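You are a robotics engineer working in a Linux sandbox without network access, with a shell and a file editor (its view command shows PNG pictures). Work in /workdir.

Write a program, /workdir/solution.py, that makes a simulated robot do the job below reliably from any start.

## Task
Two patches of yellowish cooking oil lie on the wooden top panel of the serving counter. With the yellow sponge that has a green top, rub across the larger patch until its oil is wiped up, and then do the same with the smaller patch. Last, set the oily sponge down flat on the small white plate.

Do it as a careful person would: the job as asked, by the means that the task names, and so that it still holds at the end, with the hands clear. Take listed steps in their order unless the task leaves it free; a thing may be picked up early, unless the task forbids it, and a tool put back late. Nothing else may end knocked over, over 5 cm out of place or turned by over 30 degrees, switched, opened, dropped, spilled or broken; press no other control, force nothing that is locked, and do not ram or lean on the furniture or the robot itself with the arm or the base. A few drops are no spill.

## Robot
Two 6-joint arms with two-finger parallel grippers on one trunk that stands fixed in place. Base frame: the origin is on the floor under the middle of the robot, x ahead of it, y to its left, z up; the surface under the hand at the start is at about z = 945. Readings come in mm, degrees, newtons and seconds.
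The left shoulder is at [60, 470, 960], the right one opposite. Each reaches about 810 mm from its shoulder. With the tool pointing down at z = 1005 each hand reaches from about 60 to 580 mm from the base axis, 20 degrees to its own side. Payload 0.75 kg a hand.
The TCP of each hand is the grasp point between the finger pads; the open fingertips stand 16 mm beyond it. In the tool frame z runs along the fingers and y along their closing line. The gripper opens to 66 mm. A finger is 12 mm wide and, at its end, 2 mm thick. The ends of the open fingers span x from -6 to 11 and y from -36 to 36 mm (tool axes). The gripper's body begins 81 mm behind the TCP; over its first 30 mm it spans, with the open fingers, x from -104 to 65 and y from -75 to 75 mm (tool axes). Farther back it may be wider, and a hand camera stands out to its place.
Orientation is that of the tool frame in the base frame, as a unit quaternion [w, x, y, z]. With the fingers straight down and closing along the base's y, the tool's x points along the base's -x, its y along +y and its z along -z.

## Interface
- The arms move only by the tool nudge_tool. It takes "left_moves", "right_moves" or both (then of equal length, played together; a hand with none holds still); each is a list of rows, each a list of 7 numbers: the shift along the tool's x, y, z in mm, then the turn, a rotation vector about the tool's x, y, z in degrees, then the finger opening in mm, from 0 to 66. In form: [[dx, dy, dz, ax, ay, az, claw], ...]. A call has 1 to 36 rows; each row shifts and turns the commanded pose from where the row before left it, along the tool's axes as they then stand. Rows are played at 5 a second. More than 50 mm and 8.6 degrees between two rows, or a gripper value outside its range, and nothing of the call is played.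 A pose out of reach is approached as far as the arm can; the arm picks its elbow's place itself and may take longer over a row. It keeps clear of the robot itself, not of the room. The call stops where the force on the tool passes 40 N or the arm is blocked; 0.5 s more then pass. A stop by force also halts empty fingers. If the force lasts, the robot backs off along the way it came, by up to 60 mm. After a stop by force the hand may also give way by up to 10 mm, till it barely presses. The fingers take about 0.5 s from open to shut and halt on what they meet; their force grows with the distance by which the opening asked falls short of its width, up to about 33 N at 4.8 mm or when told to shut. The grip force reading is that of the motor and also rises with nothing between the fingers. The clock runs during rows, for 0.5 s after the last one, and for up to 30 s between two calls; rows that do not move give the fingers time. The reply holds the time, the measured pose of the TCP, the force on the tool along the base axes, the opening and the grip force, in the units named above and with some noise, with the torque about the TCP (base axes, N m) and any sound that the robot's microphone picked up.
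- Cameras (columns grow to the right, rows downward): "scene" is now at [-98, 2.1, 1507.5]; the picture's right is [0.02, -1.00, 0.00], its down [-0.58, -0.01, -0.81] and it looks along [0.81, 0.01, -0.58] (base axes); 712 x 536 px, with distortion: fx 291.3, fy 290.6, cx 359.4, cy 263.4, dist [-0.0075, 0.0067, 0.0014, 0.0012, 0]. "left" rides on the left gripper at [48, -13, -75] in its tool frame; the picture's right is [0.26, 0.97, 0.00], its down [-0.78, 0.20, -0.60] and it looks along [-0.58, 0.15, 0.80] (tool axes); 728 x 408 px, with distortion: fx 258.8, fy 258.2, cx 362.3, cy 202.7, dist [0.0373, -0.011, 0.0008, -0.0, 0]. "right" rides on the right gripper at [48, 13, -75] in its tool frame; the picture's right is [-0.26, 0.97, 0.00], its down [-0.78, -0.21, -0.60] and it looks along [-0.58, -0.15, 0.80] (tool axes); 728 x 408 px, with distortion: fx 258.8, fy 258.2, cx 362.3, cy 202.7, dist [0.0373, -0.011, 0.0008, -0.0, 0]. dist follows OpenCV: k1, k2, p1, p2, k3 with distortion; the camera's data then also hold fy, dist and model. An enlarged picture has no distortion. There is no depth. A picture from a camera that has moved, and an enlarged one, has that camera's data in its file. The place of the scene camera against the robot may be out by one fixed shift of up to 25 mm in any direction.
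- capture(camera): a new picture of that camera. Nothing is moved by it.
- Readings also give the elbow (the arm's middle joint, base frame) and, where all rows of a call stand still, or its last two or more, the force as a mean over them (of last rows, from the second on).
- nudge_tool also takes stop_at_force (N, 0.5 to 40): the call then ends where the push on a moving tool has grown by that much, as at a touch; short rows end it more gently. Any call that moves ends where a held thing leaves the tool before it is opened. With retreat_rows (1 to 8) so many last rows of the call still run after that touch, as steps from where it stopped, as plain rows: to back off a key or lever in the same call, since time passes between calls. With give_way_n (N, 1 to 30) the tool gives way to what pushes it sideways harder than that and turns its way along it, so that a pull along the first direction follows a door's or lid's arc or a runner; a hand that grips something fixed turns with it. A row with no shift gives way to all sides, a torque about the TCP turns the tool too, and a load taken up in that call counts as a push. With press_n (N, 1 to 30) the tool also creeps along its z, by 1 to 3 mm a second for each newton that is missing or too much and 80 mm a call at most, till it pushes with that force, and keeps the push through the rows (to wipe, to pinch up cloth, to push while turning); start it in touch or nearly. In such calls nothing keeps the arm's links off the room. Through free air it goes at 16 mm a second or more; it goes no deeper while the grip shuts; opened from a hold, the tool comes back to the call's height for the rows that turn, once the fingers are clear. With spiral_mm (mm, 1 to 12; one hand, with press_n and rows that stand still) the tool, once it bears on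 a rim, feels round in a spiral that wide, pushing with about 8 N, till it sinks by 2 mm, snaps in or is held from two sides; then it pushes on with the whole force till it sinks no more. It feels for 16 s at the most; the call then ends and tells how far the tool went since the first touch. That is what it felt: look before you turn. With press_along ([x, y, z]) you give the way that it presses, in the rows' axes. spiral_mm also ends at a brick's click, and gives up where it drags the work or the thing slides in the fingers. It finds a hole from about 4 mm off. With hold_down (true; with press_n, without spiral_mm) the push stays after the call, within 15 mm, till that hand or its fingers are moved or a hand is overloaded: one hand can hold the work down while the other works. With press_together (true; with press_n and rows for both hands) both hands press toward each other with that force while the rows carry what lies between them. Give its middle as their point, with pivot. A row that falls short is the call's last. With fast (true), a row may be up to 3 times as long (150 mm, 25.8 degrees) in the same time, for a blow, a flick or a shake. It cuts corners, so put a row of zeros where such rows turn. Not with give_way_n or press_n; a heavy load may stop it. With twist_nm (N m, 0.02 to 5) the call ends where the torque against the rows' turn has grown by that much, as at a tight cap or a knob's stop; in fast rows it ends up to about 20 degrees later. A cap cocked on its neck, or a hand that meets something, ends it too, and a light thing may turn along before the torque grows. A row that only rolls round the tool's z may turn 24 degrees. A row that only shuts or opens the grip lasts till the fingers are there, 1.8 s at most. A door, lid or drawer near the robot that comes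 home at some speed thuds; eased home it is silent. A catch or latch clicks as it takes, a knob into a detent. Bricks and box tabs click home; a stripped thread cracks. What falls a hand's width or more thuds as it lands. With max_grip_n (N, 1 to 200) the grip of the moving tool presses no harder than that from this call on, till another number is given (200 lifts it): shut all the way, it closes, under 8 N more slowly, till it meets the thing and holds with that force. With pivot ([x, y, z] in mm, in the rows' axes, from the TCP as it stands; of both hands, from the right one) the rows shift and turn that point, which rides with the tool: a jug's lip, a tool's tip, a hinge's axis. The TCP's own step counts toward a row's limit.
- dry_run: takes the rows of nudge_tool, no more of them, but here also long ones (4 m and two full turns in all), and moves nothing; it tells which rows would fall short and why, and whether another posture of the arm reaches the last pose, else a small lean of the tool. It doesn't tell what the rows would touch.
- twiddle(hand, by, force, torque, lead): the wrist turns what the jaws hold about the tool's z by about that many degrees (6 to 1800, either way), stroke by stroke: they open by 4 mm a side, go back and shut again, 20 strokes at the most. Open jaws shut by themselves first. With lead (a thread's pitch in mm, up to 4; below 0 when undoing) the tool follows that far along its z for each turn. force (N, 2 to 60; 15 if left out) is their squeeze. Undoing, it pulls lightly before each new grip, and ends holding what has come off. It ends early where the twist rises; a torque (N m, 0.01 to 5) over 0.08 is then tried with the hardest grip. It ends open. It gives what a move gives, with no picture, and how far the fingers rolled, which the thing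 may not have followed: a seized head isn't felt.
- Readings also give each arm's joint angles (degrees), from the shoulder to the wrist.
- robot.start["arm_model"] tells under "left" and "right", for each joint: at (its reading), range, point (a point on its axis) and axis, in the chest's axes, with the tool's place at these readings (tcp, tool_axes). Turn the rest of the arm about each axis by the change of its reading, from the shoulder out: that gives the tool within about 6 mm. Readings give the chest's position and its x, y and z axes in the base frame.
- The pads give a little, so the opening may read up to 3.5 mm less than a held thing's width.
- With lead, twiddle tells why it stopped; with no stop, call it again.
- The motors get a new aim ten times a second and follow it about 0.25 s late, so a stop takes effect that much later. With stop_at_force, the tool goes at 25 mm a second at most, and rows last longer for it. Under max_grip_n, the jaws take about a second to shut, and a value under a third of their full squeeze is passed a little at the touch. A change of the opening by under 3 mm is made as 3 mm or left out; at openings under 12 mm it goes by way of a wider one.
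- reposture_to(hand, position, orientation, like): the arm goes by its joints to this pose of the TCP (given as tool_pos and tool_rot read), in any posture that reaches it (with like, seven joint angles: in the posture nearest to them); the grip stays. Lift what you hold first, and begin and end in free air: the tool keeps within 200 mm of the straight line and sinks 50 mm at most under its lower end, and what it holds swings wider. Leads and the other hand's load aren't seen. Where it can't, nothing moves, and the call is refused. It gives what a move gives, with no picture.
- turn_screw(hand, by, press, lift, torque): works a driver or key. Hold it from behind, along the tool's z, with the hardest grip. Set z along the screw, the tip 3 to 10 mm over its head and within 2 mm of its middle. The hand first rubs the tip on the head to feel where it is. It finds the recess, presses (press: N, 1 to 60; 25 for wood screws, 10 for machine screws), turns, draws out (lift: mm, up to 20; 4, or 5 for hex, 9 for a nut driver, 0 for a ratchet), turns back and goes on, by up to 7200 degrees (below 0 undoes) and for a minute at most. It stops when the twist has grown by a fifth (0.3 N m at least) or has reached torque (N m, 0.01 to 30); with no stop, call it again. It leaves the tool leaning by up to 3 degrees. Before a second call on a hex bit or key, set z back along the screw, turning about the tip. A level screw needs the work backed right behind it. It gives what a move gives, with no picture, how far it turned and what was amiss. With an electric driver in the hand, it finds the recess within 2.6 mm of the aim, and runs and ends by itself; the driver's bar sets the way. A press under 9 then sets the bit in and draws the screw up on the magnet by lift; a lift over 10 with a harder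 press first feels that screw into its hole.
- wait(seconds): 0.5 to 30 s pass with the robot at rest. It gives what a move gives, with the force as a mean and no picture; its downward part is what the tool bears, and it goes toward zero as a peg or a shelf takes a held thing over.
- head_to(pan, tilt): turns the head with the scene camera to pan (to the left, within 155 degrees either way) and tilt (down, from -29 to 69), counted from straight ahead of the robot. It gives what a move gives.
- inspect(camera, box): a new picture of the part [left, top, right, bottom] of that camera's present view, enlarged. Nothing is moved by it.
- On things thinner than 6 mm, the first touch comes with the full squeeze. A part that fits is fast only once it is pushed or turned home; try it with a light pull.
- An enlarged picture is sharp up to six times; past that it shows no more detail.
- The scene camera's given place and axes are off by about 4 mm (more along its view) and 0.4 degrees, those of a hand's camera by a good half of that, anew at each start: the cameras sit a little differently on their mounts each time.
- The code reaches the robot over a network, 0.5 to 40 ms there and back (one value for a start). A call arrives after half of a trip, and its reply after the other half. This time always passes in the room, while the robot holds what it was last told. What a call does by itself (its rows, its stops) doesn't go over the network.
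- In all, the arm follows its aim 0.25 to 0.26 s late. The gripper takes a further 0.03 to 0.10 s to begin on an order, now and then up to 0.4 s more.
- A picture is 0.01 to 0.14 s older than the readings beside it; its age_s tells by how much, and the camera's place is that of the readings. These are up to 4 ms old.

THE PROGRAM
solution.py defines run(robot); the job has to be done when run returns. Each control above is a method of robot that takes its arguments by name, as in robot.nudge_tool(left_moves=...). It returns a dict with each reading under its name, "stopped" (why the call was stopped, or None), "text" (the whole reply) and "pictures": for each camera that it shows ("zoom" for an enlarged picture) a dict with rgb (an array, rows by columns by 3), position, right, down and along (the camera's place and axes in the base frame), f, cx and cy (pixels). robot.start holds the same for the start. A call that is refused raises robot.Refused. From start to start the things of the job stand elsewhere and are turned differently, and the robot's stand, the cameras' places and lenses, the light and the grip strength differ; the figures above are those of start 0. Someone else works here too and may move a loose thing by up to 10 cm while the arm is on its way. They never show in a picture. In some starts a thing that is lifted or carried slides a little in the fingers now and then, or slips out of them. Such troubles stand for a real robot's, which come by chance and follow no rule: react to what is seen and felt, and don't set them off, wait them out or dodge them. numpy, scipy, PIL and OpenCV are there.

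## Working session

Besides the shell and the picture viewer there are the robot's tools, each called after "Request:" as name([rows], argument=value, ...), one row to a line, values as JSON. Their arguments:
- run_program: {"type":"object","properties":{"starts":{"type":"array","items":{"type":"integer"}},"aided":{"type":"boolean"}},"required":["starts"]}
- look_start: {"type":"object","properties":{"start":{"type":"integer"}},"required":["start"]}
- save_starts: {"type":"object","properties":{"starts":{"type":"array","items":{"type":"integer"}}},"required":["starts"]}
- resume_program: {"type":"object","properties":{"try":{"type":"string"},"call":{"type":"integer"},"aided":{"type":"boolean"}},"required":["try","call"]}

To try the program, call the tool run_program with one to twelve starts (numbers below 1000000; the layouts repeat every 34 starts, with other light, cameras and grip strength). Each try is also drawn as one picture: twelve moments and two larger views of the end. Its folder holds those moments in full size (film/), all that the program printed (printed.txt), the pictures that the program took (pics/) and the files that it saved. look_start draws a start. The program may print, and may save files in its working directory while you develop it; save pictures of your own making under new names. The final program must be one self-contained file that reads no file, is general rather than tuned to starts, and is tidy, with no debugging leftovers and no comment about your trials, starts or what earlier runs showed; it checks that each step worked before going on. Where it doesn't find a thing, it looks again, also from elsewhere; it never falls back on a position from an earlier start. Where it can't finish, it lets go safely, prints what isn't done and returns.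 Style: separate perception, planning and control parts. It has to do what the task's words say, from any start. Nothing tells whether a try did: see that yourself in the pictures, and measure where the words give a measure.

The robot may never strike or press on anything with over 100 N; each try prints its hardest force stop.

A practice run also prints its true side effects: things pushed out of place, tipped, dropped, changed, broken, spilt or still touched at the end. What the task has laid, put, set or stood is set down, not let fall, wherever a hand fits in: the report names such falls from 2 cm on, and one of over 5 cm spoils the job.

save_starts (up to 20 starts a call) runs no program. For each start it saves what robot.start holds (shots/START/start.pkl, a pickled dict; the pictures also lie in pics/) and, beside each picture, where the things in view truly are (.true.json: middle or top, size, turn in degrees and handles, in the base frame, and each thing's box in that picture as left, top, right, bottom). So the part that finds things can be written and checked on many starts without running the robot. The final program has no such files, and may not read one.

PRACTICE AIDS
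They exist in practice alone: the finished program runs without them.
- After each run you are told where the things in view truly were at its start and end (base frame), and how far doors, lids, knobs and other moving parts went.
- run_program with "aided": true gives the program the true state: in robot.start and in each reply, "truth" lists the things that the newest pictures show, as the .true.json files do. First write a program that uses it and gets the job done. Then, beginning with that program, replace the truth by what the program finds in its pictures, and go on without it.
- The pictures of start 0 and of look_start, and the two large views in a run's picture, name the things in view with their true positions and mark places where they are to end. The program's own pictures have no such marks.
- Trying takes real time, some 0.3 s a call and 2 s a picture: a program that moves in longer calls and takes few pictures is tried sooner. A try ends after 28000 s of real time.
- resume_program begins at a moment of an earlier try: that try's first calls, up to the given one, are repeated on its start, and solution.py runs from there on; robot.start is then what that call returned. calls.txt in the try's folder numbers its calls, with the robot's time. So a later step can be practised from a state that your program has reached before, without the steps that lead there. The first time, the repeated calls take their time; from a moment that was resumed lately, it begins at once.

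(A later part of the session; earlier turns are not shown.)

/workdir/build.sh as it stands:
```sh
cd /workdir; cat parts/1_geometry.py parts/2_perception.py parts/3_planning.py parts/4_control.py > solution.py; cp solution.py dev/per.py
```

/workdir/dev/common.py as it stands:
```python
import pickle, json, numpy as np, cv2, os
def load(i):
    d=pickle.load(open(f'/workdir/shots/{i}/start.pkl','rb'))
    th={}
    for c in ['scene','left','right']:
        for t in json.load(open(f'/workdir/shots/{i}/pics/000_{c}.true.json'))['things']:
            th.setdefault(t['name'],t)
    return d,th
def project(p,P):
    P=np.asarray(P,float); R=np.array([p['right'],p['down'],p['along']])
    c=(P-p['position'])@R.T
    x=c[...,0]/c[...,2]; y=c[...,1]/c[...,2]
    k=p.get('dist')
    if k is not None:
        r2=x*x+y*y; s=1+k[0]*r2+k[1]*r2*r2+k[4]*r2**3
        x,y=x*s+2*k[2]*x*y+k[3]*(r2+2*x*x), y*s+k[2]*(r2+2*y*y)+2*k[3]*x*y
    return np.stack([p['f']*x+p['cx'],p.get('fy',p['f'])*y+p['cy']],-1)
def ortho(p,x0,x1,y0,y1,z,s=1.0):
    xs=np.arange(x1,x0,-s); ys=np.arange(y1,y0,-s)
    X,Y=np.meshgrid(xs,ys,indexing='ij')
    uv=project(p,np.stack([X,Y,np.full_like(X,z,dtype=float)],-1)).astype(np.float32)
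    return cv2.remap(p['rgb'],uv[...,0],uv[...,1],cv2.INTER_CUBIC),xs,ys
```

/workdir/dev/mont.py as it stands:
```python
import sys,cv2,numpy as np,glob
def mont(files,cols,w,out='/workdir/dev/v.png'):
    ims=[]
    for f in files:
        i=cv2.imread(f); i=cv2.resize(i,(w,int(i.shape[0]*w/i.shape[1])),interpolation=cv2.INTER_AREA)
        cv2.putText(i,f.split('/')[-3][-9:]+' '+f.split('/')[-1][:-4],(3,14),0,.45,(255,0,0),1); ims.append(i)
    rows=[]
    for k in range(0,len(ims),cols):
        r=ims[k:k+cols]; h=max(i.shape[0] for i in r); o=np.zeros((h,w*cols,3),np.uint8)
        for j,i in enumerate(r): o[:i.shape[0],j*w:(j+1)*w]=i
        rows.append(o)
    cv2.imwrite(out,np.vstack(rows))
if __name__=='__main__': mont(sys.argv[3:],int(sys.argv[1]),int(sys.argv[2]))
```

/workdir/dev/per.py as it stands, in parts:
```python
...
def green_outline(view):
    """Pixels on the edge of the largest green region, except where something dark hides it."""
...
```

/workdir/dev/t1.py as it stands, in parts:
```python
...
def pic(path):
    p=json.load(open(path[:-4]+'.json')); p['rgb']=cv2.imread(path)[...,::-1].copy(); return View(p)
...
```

```bash
cd /workdir; sh build.sh; cat dev/s2.py; cat dev/s3.py; cat dev/e6.py
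```

```text
import sys,re,glob
for f in sorted(glob.glob(f'/workdir/runs/{sys.argv[1]}_start*/printed.txt'),key=lambda f:int(f.split('start')[1].split('/')[0])):
    L=open(f).read().split('\n'); out=[]; ne=nr=0; gaps=[]; hs=[]
    for l in L:
        if l.startswith('DBG plan'):
            m=re.search(r"hand='(\w)\w+', tilt=(\d+).*for_relay=(\w)",l); t=m and m[1]+m[2]+('R' if m[3]=='T' else '')
            if not out or out[-1]!=t: out.append(str(t))
        elif l.startswith('DBG  e'): ne+=1
        elif l.startswith('DBG  r'): nr+=1
        elif ' closed ' in l: out.append(f'e{ne}'); ne=0
        elif ' released ' in l: out.append(f'r{nr}'); nr=0
        elif ' touch ' in l: hs.append(round(float(l.split()[3]))); gaps.append(float(l.split('gap ')[1].split()[0]))
        elif ' swept ' in l: out.append('~')
        elif l.startswith(('DBG left','DBG held','DBG lost','DBG high')): out.append(re.sub(r'\s+',' ',l[4:]))
        elif l.startswith('DBG final'): out.append('final %.0f %.1f'%tuple(map(float,l.split()[2:4])))
        elif l.startswith('DBG check None'): out.append('nocheck')
        elif l.startswith('done'): out.append('OK')
        elif l and not l.startswith('DBG'): out.append('<<'+l[:150]+'>>')
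    print(f.split('/')[-2][4:],' '.join(out),'| h',hs and (min(hs),max(hs)),'gap',gaps and (min(gaps),max(gaps)))
import sys,glob,re
for d in sorted(glob.glob(f'/workdir/runs/{sys.argv[1]}_start*'),key=lambda x:int(x.split('start')[-1])):
    print('==',d.split('_')[-1]); cur=[]; g=''
    for l in open(d+'/printed.txt'):
        if 'DBG plan' in l: m=re.search(r"hand='(\w).*?tilt=(\d+)",l); g=m[1]+m[2]
        if l.startswith('DBG  r'):
            v=[list(map(float,x.replace(',',' ').split())) for x in re.findall(r'\[([^\]]*)\]',l)]
            cur.append(v)
        elif cur:
            print(' ',g,'mis',cur[0][2],' '.join(f'{v[0][0]:+.1f}/{v[0][1]:.0f}' for v in cur),'| risen',max(v[0][2] for v in cur),'roll',max(abs(v[1][0]) for v in cur),'STUCK' if 'stuck' in l else '', l.strip()[:60] if not l.startswith('DBG') else ''); cur=[]
def run(robot):
    job = Job(robot)
    try:
        job.retry(job.survey)
        job.retry(lambda: job.take_sponge(lambda arm: True))
        job.patches_ = job.patches
        job.patches = []
        for k in range(3):
            job.retry(job.lay_on_plate)
    except GiveUp as reason:
        job.let_go()
        print("Stopped", reason)
    print("DBG" + " " * 3000)
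```

Request:
run_program(starts=[32,16,23,15,0,7], aided=true)

```text
start 32: the program ran to its end; ended at 246 s after 170 calls; force stops 0; side effects: none; picture: runs/018_start32/film.png
truly, at the start (base frame, mm): sponge middle [503.0, 188.0, 961.0]; small tea plate middle [714.0, 130.0, 955.0], turned -125.0 degrees; nail brush middle [650.0, -250.0, 962.0], turned -90.0 degrees
truly, at the end (base frame, mm): sponge middle [707.0, 128.0, 967.0]; small tea plate middle [714.0, 130.0, 955.0], turned -124.0 degrees

start 16: the program ran to its end; ended at 227 s after 164 calls; force stops 0; side effects: none; picture: runs/018_start16/film.png
truly, at the start (base frame, mm): sponge middle [404.0, 41.0, 961.0]; small tea plate middle [614.0, 5.0, 955.0], turned -131.0 degrees; nail brush middle [600.0, -400.0, 962.0], turned -90.0 degrees
truly, at the end (base frame, mm): sponge middle [611.0, 5.0, 967.0]; small tea plate middle [614.0, 5.0, 955.0], turned -131.0 degrees; nail brush middle [600.0, -400.0, 962.0], turned -90.0 degrees

start 23: the program ran to its end; ended at 411 s after 332 calls; force stops 0; side effects: none; picture: runs/018_start23/film.png
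truly, at the start (base frame, mm): sponge middle [556.0, 53.0, 961.0]; small tea plate middle [702.0, -114.0, 955.0], turned 171.0 degrees; nail brush middle [600.0, -400.0, 962.0], turned -90.0 degrees
truly, at the end (base frame, mm): sponge middle [697.0, -108.0, 967.0]; small tea plate middle [702.0, -114.0, 955.0], turned 171.0 degrees; nail brush middle [600.0, -400.0, 962.0], turned -90.0 degrees

start 15: the program ran to its end; ended at 242 s after 173 calls; force stops 0; side effects: none; picture: runs/018_start15/film.png
truly, at the start (base frame, mm): sponge middle [469.0, 272.0, 961.0]; small tea plate middle [644.0, -23.0, 955.0], turned -88.0 degrees; nail brush middle [650.0, -250.0, 962.0], turned -90.0 degrees
truly, at the end (base frame, mm): sponge middle [628.0, -16.0, 969.0]; small tea plate middle [644.0, -23.0, 955.0], turned -88.0 degrees

start 0: the program ran to its end; ended at 231 s after 163 calls; force stops 0; side effects: none; picture: runs/018_start0/film.png
truly, at the start (base frame, mm): sponge middle [356.0, 199.0, 961.0]; small tea plate middle [543.0, -51.0, 955.0], turned -113.0 degrees; nail brush middle [500.0, -300.0, 962.0], turned -90.0 degrees
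truly, at the end (base frame, mm): sponge middle [539.0, -49.0, 967.0]; small tea plate middle [543.0, -51.0, 955.0], turned -113.0 degrees; nail brush middle [500.0, -300.0, 962.0], turned -90.0 degrees

start 7: the program ran to its end; ended at 272 s after 208 calls; force stops 0; side effects: none; picture: runs/018_start7/film.png
truly, at the start (base frame, mm): sponge middle [479.0, 190.0, 961.0]; small tea plate middle [604.0, 16.0, 955.0], turned 16.0 degrees; nail brush middle [550.0, -350.0, 962.0], turned -90.0 degrees
truly, at the end (base frame, mm): sponge middle [608.0, 17.0, 967.0]; small tea plate middle [604.0, 16.0, 955.0], turned 16.0 degrees; nail brush middle [550.0, -350.0, 962.0], turned -90.0 degrees
```

```bash
cd /workdir/dev; python3 s2.py 018; cd ..; python3 dev/s3.py 018; for s in 15 32; do echo == $s; grep -v "DBG  [ehdr]" runs/018_start$s/printed.txt | cut -c1-220 | tail -28; done
```

```text
start0 l38 e4 ~ ~ ~ high carry left 0 0 OK high carry ~ ~ ~ high carry left 0 0 OK high carry high carry held [9.6 1.6 0. ] [-2.1 2.2 6. ] high carry held [-0.2 -0.2 0. ] [-2.1 2.2 6. ] r8 final 6 0.7 OK | h (-8, -2) gap (34.7, 35.5)
start7 l30R e9 r5 r45 e3 high carry ~ ~ high carry ~ high carry left 0 0 OK high carry ~ ~ ~ left 0 0 OK high carry held [6.4 2.6 0. ] [-1.5 -1.3 6. ] r6 final 3 0.6 OK | h (-17, 2) gap (32.4, 33.1)
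start15 l45 l50 e6 ~ ~ ~ high carry left 0 0 OK high carry ~ ~ ~ high carry left 0 0 OK high carry held [13.1 -7. 0. ] [-11.3 9.8 6. ] high carry held [-1.4 -1.8 0. ] [-11.3 9.8 6. ] r6 final 20 3.7 OK | h (-5, -2) gap (36.2, 36.2)
start16 r45 e6 ~ ~ high carry ~ high carry left 0 0 OK high carry ~ ~ ~ left 0 0 OK high carry held [-0.2 11.6 0. ] [-2.2 -2. 6. ] high carry held [2.1 0.4 0. ] [-2.2 -2. 6. ] r8 final 4 0.6 OK | h (4, 7) gap (31.2, 31.2)
start23 l45R l50R e5 r6 r30 r45 e5 ~ ~ high carry ~ left 0 0 OK ~ ~ ~ left 0 0 OK high carry held [12.3 -1.5 0. ] [-3.5 -2. 6. ] high carry held [-0.9 2.3 0. ] [-3.5 -2. 6. ] lost lost lost lost lost <<Stopped: the sponge sticks between the open fingers. Not done: set the sponge down on the plate.>> | h (-3, 13) gap (32.8, 33.1)
start32 l45 e5 ~ ~ ~ high carry left 0 0 OK high carry high carry ~ ~ ~ left 0 0 OK high carry held [12.3 -0.8 0. ] [-3.6 1.8 6. ] high carry held [-2.2 -3.9 0. ] [-3.6 1.8 6. ] r8 final 8 0.7 OK | h (-6, -2) gap (35.2, 35.4)
== start0
  l38 mis [1.1, -0.7, 1.7] -4.3/-8 -1.2/-3 -0.4/8 -0.2/10 -0.3/14 -0.4/18 -0.2/23 -0.0/31 | risen 0.0 roll 1.4  
== start7
  l30 mis [-1.1, -1.1, 0.4] -0.5/4 -0.2/8 -0.0/15 -0.3/24 -0.6/28 | risen 0.3 roll 0.2  
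  r45 mis [0.6, -1.7, 0.3] +0.8/1 +0.1/11 +0.0/13 -0.2/19 -0.3/23 +0.1/30 | risen 0.0 roll 0.3  
== start15
  l50 mis [-0.6, 0.9, 0.6] -5.1/-5 -4.6/-1 -4.3/4 +0.4/20 -0.5/24 -0.7/31 | risen 2.2 roll 2.2  
== start16
  r45 mis [-1.3, -0.4, 1.4] +1.4/2 -0.4/5 -1.1/4 | risen 5.7 roll 0.9 STUCK 
  r45 mis [0.9, 1.1, 3.0] +0.5/2 -1.0/10 -1.2/14 -0.7/21 -0.8/31 | risen 0.1 roll 0.8  
== start23
  l50 mis [-0.0, 2.0, 0.7] -0.1/-1 +2.0/4 -0.4/10 -0.2/15 -1.6/23 -1.7/29 | risen 1.1 roll 1.2  
  r45 mis [-0.1, 0.1, 0.0] +0.3/2 +0.6/12 -0.0/19 | risen 0.0 roll 0.3  
  r45 mis [-0.1, -17.3, 0.1] -0.6/26 +0.7/20 | risen 4.6 roll 0.2 STUCK 
  r45 mis [-0.9, -3.3, 0.4] -1.2/-1 -2.6/3 -25.1/5 | risen 6.9 roll 0.1 STUCK 
  r45 mis [-1.0, -2.7, 1.0] -1.6/-2 -2.6/1 -3.8/4 -16.9/5 | risen 5.7 roll 0.2 STUCK 
  r45 mis [-0.2, 0.0, -0.0] +0.2/2 -1.4/10 -1.8/16 -1.5/21 -0.1/22 | risen 5.3 roll 2.7 STUCK 
  r45 mis [-0.3, 0.1, -0.0] +0.5/2 -1.3/8 | risen 0.0 roll 1.3  
  r45 mis [-0.8, -10.2, 0.9] -2.1/16 -16.4/15 | risen 58.2 roll 12.3 STUCK 
== start32
  l45 mis [1.4, -0.3, 0.5] +2.5/-4 -2.9/1 -0.1/4 -1.1/12 +0.7/18 -1.0/23 -0.7/25 -1.1/32 | risen 0.7 roll 3.1  
== 15
DBG 133.2 carried [ 493.7  -75.3 1034.9] F [-17.1, 20.1, -5.9] gap 35.8 el 54.8 [([511.0, -84.0, 1025.0], 1044.0)]
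DBG 143.6 touch -5.0 off [ 2.8 -3.7 -5. ] [499.7 -80.6 966.6] F [6.7, -7.3, 9.1] gap 36.2 el 56.6 [([516.0, -88.0, 961.0], 978.0)]
DBG 152.1 swept 713 63 [ -8.8 -12.7  -7. ] [488.3 -89.4 964.6] F [-3.7, -0.5, 6.2] gap 36.2 el 56.7 [([504.0, -98.0, 961.0], 979.0)]
DBG 157.2 carried [ 476.5  -51.6 1012.2] F [16.4, -21.3, 1.4] gap 36.0 el 68.2 [([493.0, -60.0, 1002.0], 1020.0)]
DBG 167.3 touch -4.4 off [ 2.9 -1.3 -4.4] [479.4 -53.4 967.1] F [3.8, -4.4, 8.8] gap 36.2 el 71.0 [([496.0, -61.0, 961.0], 978.0)]
DBG 175.7 swept 681 61 [-8.  -8.9 -7.5] [468.8 -60.8 964. ] F [1.0, -9.0, 7.6] gap 36.2 el 71.4 [([485.0, -69.0, 961.0], 979.0)]
DBG high carry
DBG 180.9 carried [ 547.8   12.1 1051. ] F [-17.8, 15.6, -5.6] gap 36.0 el 65.4 [([566.0, 6.0, 1042.0], 1062.0)]
DBG aside [86. 89.  0.]
DBG left 0 0
done: wipe up the smaller patch
DBG lean 50.0 56.0
DBG high carry
DBG 188.2 carried [ 611.7  -10.4 1055.4] F [-23.4, 21.0, -7.5] gap 36.0 el 41.6 [([632.0, -17.0, 1048.0], 1072.0)]
DBG check [0.5 0.2 0. ]
DBG 198.9 touch -2.7 off [ 2.  -1.  -2.7] [618.3 -14.3 974.9] F [4.5, -4.0, 7.8] gap 36.2 el 44.8 [([638.0, -20.0, 969.0], 988.0)]
DBG check [0.8 1.4 0. ]
DBG held [13.1 -7.   0. ] [-11.3   9.8   6. ]
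DBG high carry
DBG 203.6 carried [ 605.    -5.1 1033. ] F [24.2, -20.2, 1.5] gap 36.0 el 48.8 [([625.0, -11.0, 1025.0], 1048.0)]
DBG check [-0.1 -0.1  0. ]
DBG 217.1 touch -5.3 off [ 1.9 -1.5 -5.3] [607.7  -9.5 972.4] F [-7.3, 6.4, 4.5] gap 36.2 el 51.1 [([627.0, -15.0, 968.0], 986.0)]
DBG check [0.7 2.  0. ]
DBG held [-1.4 -1.8  0. ] [-11.3   9.8   6. ]
DBG 234.8 released [ 605.5   -8.5 1012.2] F [22.6, -20.1, 0.2] gap 66.0 el 48.7 [([628.0, -16.0, 969.0], 988.0)]
DBG final 19.678365867572847 3.6830113551115153 [-18.2   7.5   9. ]
done: set the sponge down on the plate
DBG                                                                                                                                                                                                                         
== 32
DBG 133.2 swept 689 80 [ -4.3 -10.9  -5.6] [506.5 -44.6 964.7] F [-16.9, 11.1, 2.8] gap 35.4 el 59.0 [([508.0, -65.0, 961.0], 979.0)]
DBG 138.2 carried [ 518.6  -43.9 1031.9] F [-18.0, 20.0, -6.8] gap 35.0 el 49.4 [([522.0, -64.0, 1024.0], 1045.0)]
DBG 148.6 touch -5.3 off [ 3.3 -1.8 -5.3] [523.7 -48.3 965. ] F [4.0, -4.9, 8.3] gap 35.4 el 51.6 [([527.0, -68.0, 961.0], 978.0)]
DBG 157.1 swept 705 80 [-12.4 -16.4  -7.4] [508.6 -62.3 962.8] F [-3.6, -6.9, 7.2] gap 35.6 el 52.0 [([510.0, -83.0, 961.0], 979.0)]
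DBG 162.1 carried [ 500.5  -20.8 1008. ] F [18.0, -19.9, 2.5] gap 35.0 el 63.7 [([504.0, -41.0, 1000.0], 1019.0)]
DBG 172.2 touch -3.7 off [ 2.1 -2.2 -3.7] [502.4 -23.4 966.5] F [1.5, -3.0, 9.3] gap 35.4 el 67.0 [([505.0, -44.0, 961.0], 978.0)]
DBG 180.9 swept 673 80 [-7.3 -9.4 -6.2] [493.4 -30.4 964. ] F [-9.2, 4.0, 2.6] gap 35.4 el 67.3 [([495.0, -52.0, 961.0], 979.0)]
DBG 185.3 carried [ 547.5   41.4 1009.1] F [16.5, -15.7, 0.3] gap 35.0 el 67.8 [([553.0, 22.0, 1001.0], 1020.0)]
DBG aside [ 74. 104.   0.]
DBG left 0 0
done: wipe up the smaller patch
DBG lean 45.0 51.0
DBG high carry
DBG 189.9 carried [ 698.1  149.  1048.2] F [-26.3, 12.5, -7.8] gap 35.0 el 42.7 [([708.0, 133.0, 1042.0], 1067.0)]
DBG check [-1.1 -1.2  0. ]
DBG 200.6 touch -2.3 off [ 1.9 -0.2 -2.3] [705.6 147.3 974.1] F [7.9, -4.2, 8.4] gap 35.2 el 44.6 [([715.0, 131.0, 969.0], 988.0)]
DBG check [-1.   0.1  0. ]
DBG held [12.3 -0.8  0. ] [-3.6  1.8  6. ]
DBG high carry
DBG 206.2 carried [ 692.4  149.6 1029.9] F [29.4, -12.5, 3.3] gap 35.0 el 47.0 [([702.0, 133.0, 1024.0], 1047.0)]
DBG check [-1.4 -1.1  0. ]
DBG 222.1 touch -5.7 off [ 1.5 -2.9 -5.7] [695.3 145.5 970.6] F [0.6, -1.9, 6.8] gap 35.4 el 50.7 [([704.0, 129.0, 968.0], 986.0)]
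DBG check [-1.   0.3  0. ]
DBG held [-2.2 -3.9  0. ] [-3.6  1.8  6. ]
DBG 239.6 released [ 692.6  146.9 1005.5] F [14.4, -7.4, -2.1] gap 66.0 el 49.7 [([707.0, 128.0, 967.0], 983.0)]
DBG final 8.05444035283769 0.7050169249490296 [-7.9 -1.5  6.5]
done: set the sponge down on the plate
DBG                                                                                                                                                                                                                         
```

View /workdir/runs/018_start15/film.png

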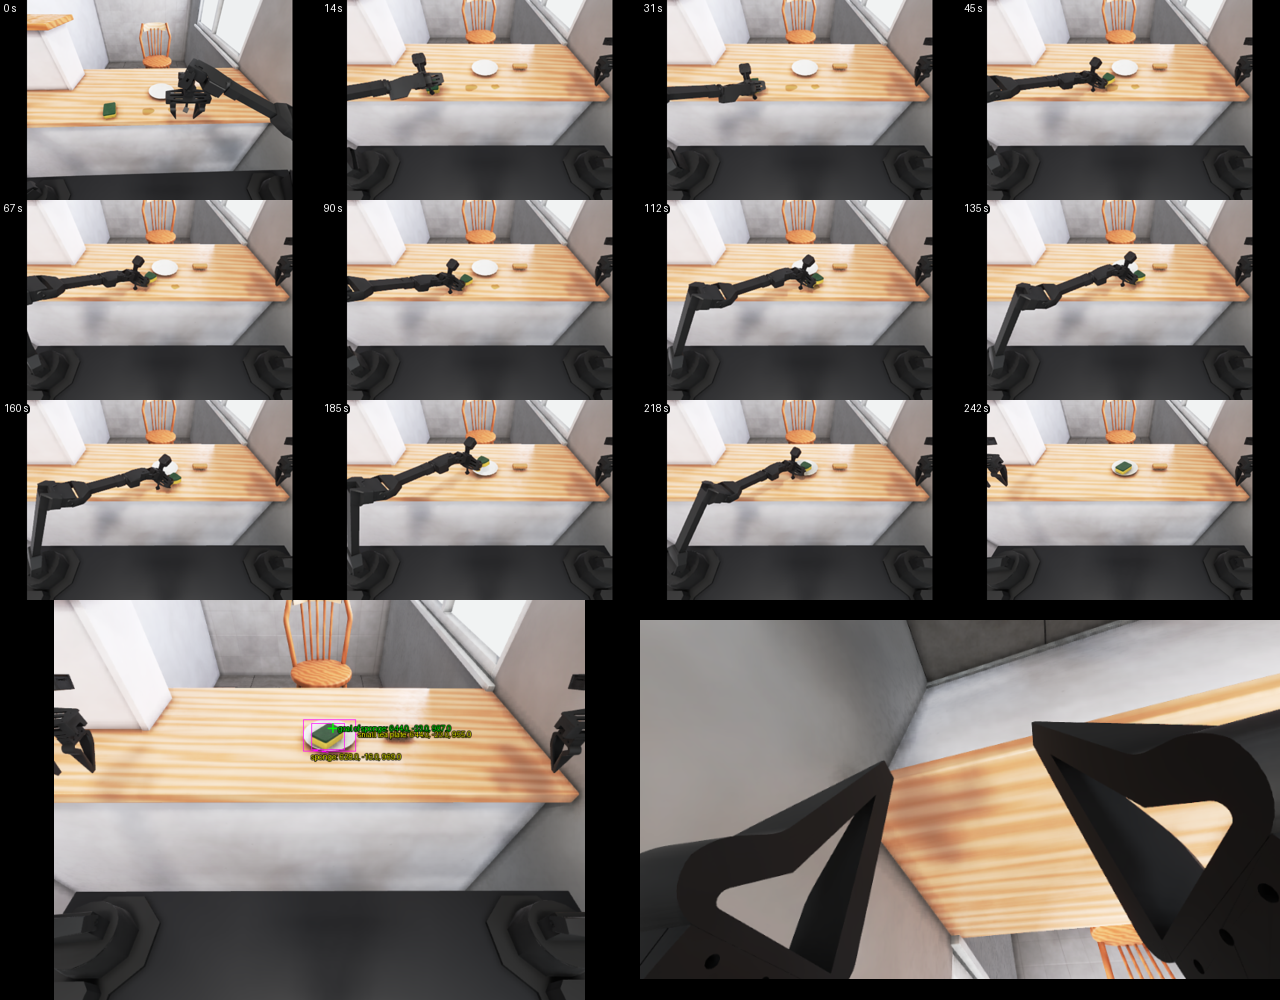

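```bash
cd /workdir; grep -n "" runs/018_start23/printed.txt | cut -c1-230 | tail -75; ls runs/018_start23/pics | tail -50 | tr '\n' ' '
```

```text
46:DBG 95.7 carried [ 368.5  -55.6 1012.4] F [8.6, 14.2, 1.3] gap 32.0 el 106.6 [([383.0, -50.0, 1001.0], 1021.0)]
47:DBG 103.3 touch 0.8 off [1.5 1.3 0.8] [372.  -55.2 971.5] F [0.4, 0.8, 9.1] gap 32.8 el 108.0 [([386.0, -51.0, 962.0], 979.0)]
48:DBG 111.8 swept 530 107 [ 5.8 -2.8 -2. ] [376.2 -59.1 968.8] F [1.7, -0.4, 7.6] gap 32.8 el 108.3 [([391.0, -56.0, 961.0], 979.0)]
49:DBG 115.7 carried [ 377.5  -47.9 1017.5] F [-8.8, -13.0, -3.3] gap 32.0 el 103.9 [([392.0, -42.0, 1006.0], 1027.0)]
50:DBG 128.2 touch -0.0 off [ 4.6  4.5 -0. ] [384.9 -39.8 970.5] F [0.4, 1.2, 8.6] gap 32.8 el 103.9 [([400.0, -36.0, 962.0], 978.0)]
51:DBG 136.7 swept 546 109 [10.2 -0.8 -2.4] [390.3 -44.9 968.2] F [4.5, 2.2, 6.4] gap 32.8 el 104.2 [([406.0, -41.0, 961.0], 979.0)]
52:DBG high carry
53:DBG 140.7 carried [ 359.4  -70.8 1030.2] F [10.7, 13.0, 0.0] gap 32.0 el 110.2 [([374.0, -65.0, 1019.0], 1041.0)]
54:DBG 148.7 touch 0.6 off [0.3 1.3 0.6] [360.8 -67.5 971.4] F [-1.0, 1.9, 9.4] gap 32.8 el 111.5 [([374.0, -63.0, 962.0], 978.0)]
55:DBG 157.1 swept 514 98 [ 5.7 -4.1 -1.8] [366.  -72.6 969. ] F [2.3, -3.6, 5.4] gap 32.8 el 111.9 [([381.0, -69.0, 961.0], 979.0)]
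56:DBG 162.1 carried [ 538.   -31.7 1019.6] F [-15.7, -15.2, -4.9] gap 32.0 el 68.3 [([554.0, -28.0, 1008.0], 1028.0)]
57:DBG aside [136.  63.   0.]
58:DBG left 0 0
59:done: wipe up the larger patch
60:DBG 165.6 carried [ 424.  -171.3  996.1] F [11.8, 12.4, -0.5] gap 32.0 el 117.7 [([440.0, -170.0, 984.0], 1003.0)]
61:DBG aside [-264.  -59.    0.]
62:DBG 167.8 carried [ 393.3 -199.7 1006.5] F [9.2, 10.4, 0.4] gap 32.0 el 125.7 [([409.0, -197.0, 994.0], 1015.0)]
63:DBG 177.9 touch 0.3 off [1.1 1.9 0.3] [ 395.5 -196.2  971. ] F [-1.1, 2.1, 7.7] gap 32.8 el 126.7 [([410.0, -195.0, 962.0], 978.0)]
64:DBG 186.3 swept 444 82 [ 5.  -4.5 -1.8] [ 399.3 -202.3  968.9] F [2.9, -2.3, 5.6] gap 32.8 el 126.9 [([415.0, -202.0, 961.0], 979.0)]
65:DBG 190.1 carried [ 403.6 -191.4 1013. ] F [-9.5, -8.5, -4.9] gap 32.0 el 122.9 [([419.0, -189.0, 1001.0], 1021.0)]
66:DBG 200.2 touch 1.5 off [4.7 4.3 1.5] [ 411.4 -184.5  972. ] F [1.1, 2.3, 8.7] gap 32.8 el 123.3 [([427.0, -183.0, 962.0], 979.0)]
67:DBG 208.8 swept 460 84 [ 7.3 -0.6 -0.7] [ 413.9 -189.   969.8] F [2.5, 0.5, 5.6] gap 32.8 el 123.5 [([430.0, -189.0, 961.0], 979.0)]
68:DBG 212.4 carried [ 380.8 -208.  1008.2] F [11.9, 8.0, -1.1] gap 32.0 el 128.8 [([397.0, -205.0, 996.0], 1016.0)]
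69:DBG 219.9 touch 1.2 off [0.5 2.5 1.2] [ 382.1 -205.1  972. ] F [-0.5, 1.2, 10.4] gap 32.8 el 129.5 [([396.0, -204.0, 962.0], 978.0)]
70:DBG 228.4 swept 428 81 [ 4.1 -3.2 -0.8] [ 385.7 -210.6  970. ] F [1.1, -4.1, 5.0] gap 32.8 el 129.7 [([401.0, -210.0, 961.0], 978.0)]
71:DBG 233.0 carried [ 529.3 -196.7 1015.6] F [-12.5, -7.9, -3.6] gap 32.0 el 100.2 [([547.0, -198.0, 1004.0], 1024.0)]
72:DBG aside [119.  34.   0.]
73:DBG left 0 0
74:done: wipe up the smaller patch
75:DBG lean 45.0 51.0
76:DBG high carry
77:DBG 238.8 carried [ 677.9 -114.6 1047.5] F [-26.6, -15.5, -7.5] gap 32.0 el 43.6 [([697.0, -115.0, 1038.0], 1063.0)]
78:DBG check [-0.2  0.1  0. ]
79:DBG 249.4 touch 0.7 off [ 1.8 -0.3  0.7] [ 684.2 -114.3  977.5] F [8.3, 4.6, 8.9] gap 32.8 el 46.4 [([702.0, -115.0, 969.0], 988.0)]
80:DBG check [-0.6 -0.1  0. ]
81:DBG held [12.3 -1.5  0. ] [-3.5 -2.   6. ]
82:DBG high carry
83:DBG 254.0 carried [ 672.1 -116.5 1029.6] F [29.8, 17.0, 4.7] gap 32.0 el 49.2 [([691.0, -117.0, 1020.0], 1044.0)]
84:DBG check [-0.6  0.2  0. ]
85:DBG 267.4 touch -2.6 off [ 1.2  2.9 -2.6] [ 673.6 -110.3  974.1] F [4.3, 2.6, 7.0] gap 33.1 el 51.8 [([692.0, -112.0, 968.0], 987.0)]
86:DBG check [-0.5 -0.3  0. ]
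87:DBG held [-0.9  2.3  0. ] [-3.5 -2.   6. ]
88:DBG lost
89:DBG  r [0.3 2.  0. ] [0. 0. 0.] [-0.1  0.1  0. ] [ 671.5 -112.2  973.6] [-19.2, -13.8, -2.5]
90:DBG  r [ 0.6 11.6 -8.4] [ 0.3 11.1  0.4] [  0.1 -11.6  -0.3] [ 672.1 -110.5  977.1] [27.1, 16.9, 0.9]
91:DBG  r [ -0.   18.7 -11.6] [ 0.1 15.9  0.4] [ -0.  -16.5  -0.1] [ 670.9 -111.2  982.7] [7.7, 4.9, -5.3]
92:DBG lost
93:DBG  r [ -0.6  26.2 -11.6] [ 0.1 15.9  0.4] [ -0.1 -17.3   0.1] [ 671.  -111.   990.4] [21.5, 13.8, 0.7]
94:DBG  r [ 0.7 19.6  4.6] [-0.2  0.6 -0.4] [-0.9 -2.5 -0. ] [ 670.8 -110.9  995.8] [18.3, 11.1, -1.7]
95:DBG stuck
96:DBG  r [-1.2 -1.1  0. ] [0. 0. 0.] [-0.9 -3.3  0.4] [ 672.1 -110.7  975.2] [-15.8, -9.0, -1.2]
97:DBG  r [-2.6  2.7  3.1] [-0.1  0.4 -0. ] [-0.9 -4.3  0.1] [ 672.3 -111.3  982.1] [27.0, 17.8, 1.3]
98:DBG  r [-25.1   5.4   6.9] [-0.   3.4 -0. ] [-1.  -7.6  0.3] [ 671.5 -111.3  988.7] [9.4, 6.6, -5.0]
99:DBG stuck
100:DBG  r [-1.6 -2.2  0. ] [0. 0. 0.] [-1.  -2.7  1. ] [ 670.6 -110.9  973.6] [-17.8, -11.2, -5.6]
101:DBG  r [-2.6  0.8 -0.4] [-0.1  1.5 -0.6] [-1.3 -4.4  0.5] [ 671.5 -111.2  976.3] [6.6, 4.9, -4.2]
102:DBG  r [-3.8  3.9  1.1] [-0.2  1.6 -0.6] [-1.2 -4.7  0.6] [ 670.8 -111.9  980.9] [3.4, 2.6, -8.0]
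103:DBG  r [-16.9   5.1   5.7] [-0.2  1.  -1.5] [-2.  -4.6  0.1] [ 671.1 -111.7  987.4] [12.2, 6.0, -3.5]
104:DBG stuck
105:DBG lost
106:DBG  r [0.2 2.4 0. ] [0. 0. 0.] [-0.2  0.  -0. ] [ 670.3 -111.5  971.7] [-21.0, -13.9, -3.7]
107:DBG  r [-1.4  9.9 -5.5] [-1.3 10.2  0. ] [ -0.8 -10.7   0.8] [ 671.8 -111.4  975.1] [27.0, 16.6, 2.0]
108:DBG  r [-1.8 16.2 -8. ] [-1.6 14.1  0. ] [ -1. -15.   1.] [ 671.2 -111.5  980. ] [15.8, 9.4, -3.7]
109:DBG  r [-1.5 20.8 -9.4] [-2.1 17.1  0. ] [ -1.6 -18.3   1.8] [ 670.2 -110.7  984.4] [14.7, 9.2, -3.0]
110:DBG  r [-0.1 21.8  5.3] [ 2.7 22.9 17.2] [ 14.9 -24.8   8.6] [ 670.1 -111.   991.1] [20.8, 11.7, -1.9]
111:DBG stuck
112:DBG lost
113:DBG  r [0.5 2.2 0. ] [0. 0. 0.] [-0.3  0.1 -0. ] [ 669.7 -111.8  970.8] [-19.4, -10.7, -5.2]
114:DBG  r [-1.3  8.5 -5.1] [-1.3  9.8 -0. ] [-0.9 -9.8  0.9] [ 670.2 -112.3  973.7] [6.8, 4.1, 0.2]
115:DBG lost
116:DBG  r [-2.1 15.9 -5.1] [-1.3  9.8 -0. ] [ -0.8 -10.2   0.9] [ 670.  -112.5  981.3] [10.4, 6.6, -4.0]
117:DBG  r [-16.4  15.   58.2] [12.3 33.3  5.5] [ 12.  -34.3  -6.3] [ 670.1 -112.4  987.4] [17.4, 10.6, -1.3]
118:DBG stuck
119:Stopped: the sponge sticks between the open fingers. Not done: set the sponge down on the plate.
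120:DBG                                                                                                                                                                                                                               
221_zoom.json 221_zoom.png 225_zoom.json 225_zoom.png 233_zoom.json 233_zoom.png 234_zoom.json 234_zoom.png 239_right.json 239_right.png 247_right.json 247_right.png 250_right.json 250_right.png 252_right.json 252_right.png 254_right.json 254_right.png 266_right.json 266_right.png 274_right.json 274_right.png 277_right.json 277_right.png 293_right.json 293_right.png 298_right.json 298_right.png 301_right.json 301_right.png 303_right.json 303_right.png 318_right.json 318_right.png 324_right.json 324_right.png 327_right.json 327_right.png 329_right.json 329_right.png 331_right.json 331_right.png 344_right.json 344_right.png 347_right.json 347_right.png 354_right.json 354_right.png 356_right.json 356_right.png 
```

```bash
cd /workdir; P=runs/018_start23/pics; python3 dev/mont.py 3 560 $P/239_right.png $P/247_right.png $P/250_right.png $P/252_right.png $P/254_right.png $P/266_right.png $P/274_right.png $P/277_right.png $P/234_zoom.png
```

```text
(no output)
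```

View /workdir/dev/v.png

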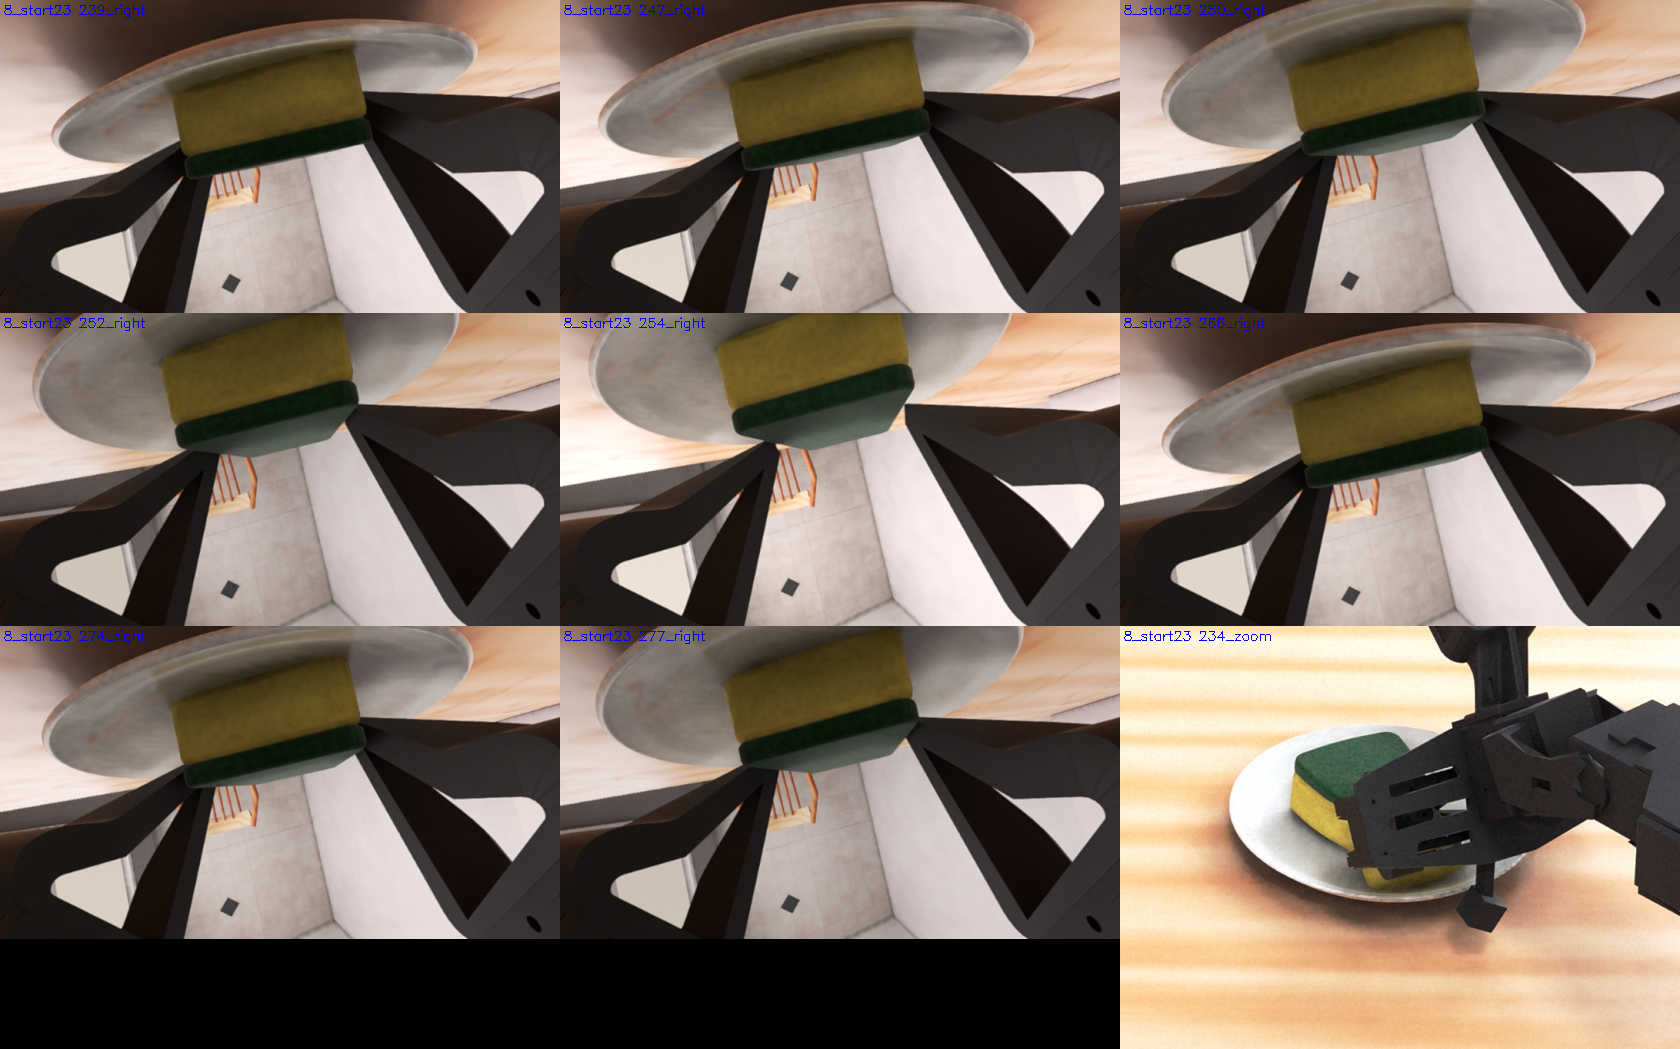

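```bash
cd /workdir/dev; cat t1.py | head -30; cat > t20.py <<'E'
import sys,cv2,numpy as np
from t1 import pic
import per
ims=[]
for f in sys.argv[1:]:
    v=pic(f); o=per.green_outline(v)
    im=cv2.resize(v.rgb[:260,180:540],None,fx=1.6,fy=1.6)[...,::-1].copy()
    for p in o: cv2.circle(im,(int((p[0]-180+.5)*1.6),int((p[1]+.5)*1.6)),2,(0,0,255),-1)
    ims.append(im)
while len(ims)%3: ims.append(ims[0]*0)
cv2.imwrite('v.png',np.vstack([np.hstack(ims[i:i+3]) for i in range(0,len(ims),3)]))
E
P=../runs/018_start23/pics; python3 t20.py $P/239_right.png $P/247_right.png $P/250_right.png $P/252_right.png $P/254_right.png $P/266_right.png $P/274_right.png $P/277_right.png $P/293_right.png
```

```text
from per import *
from common import load
import json,glob,time
def pic(path):
    p=json.load(open(path[:-4]+'.json')); p['rgb']=cv2.imread(path)[...,::-1].copy(); return View(p)
if __name__=='__main__':
  np.set_printoptions(precision=1,suppress=True,linewidth=200)
  A=Area(np.array([180.,-520]),np.array([880.,420]),945.)
  items=[(int(f.split('start')[1].split('/')[0]),pic(f)) for f in sorted(glob.glob('../runs/006_start*/pics/*zoom.png'))]
  items+=[(i,View(load(i)[0]['pictures']['scene'])) for i in range(40)]
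  for i,v in items:
    d,th=load(i); t=time.time()
    s=spot_sponge(v,945.); s2=s and fit_sponge(v,green_outline(v),s,.3,20.)
    z=s2.position[2] if s2 else 945.
    A.z=z
    pl=find_plate(v,A); oil=find_oil(v,A)
    es=s2.position-[*th['sponge']['centre'][:2],945] if s2 else None
    ep=None if pl is None else pl-[*th['small tea plate']['centre'][:2],945]
    mounts=[]
    for h in HANDS:
        q=d[h+'_tool_rot']; tool=Pose(np.array(d[h+'_tool_pos']),Rotation.from_quat([*q[1:],q[0]]).as_matrix())
        mounts.append(camera_on_tool(View(d['pictures'][h]),tool) is not None)
    print(i,'sp',es,'pl-sp',None if ep is None or es is None else (ep-es)[:2],[(*p.centre[:2].round().astype(int).tolist(),int(p.area)) for p in oil],'' if all(mounts) else mounts)
```

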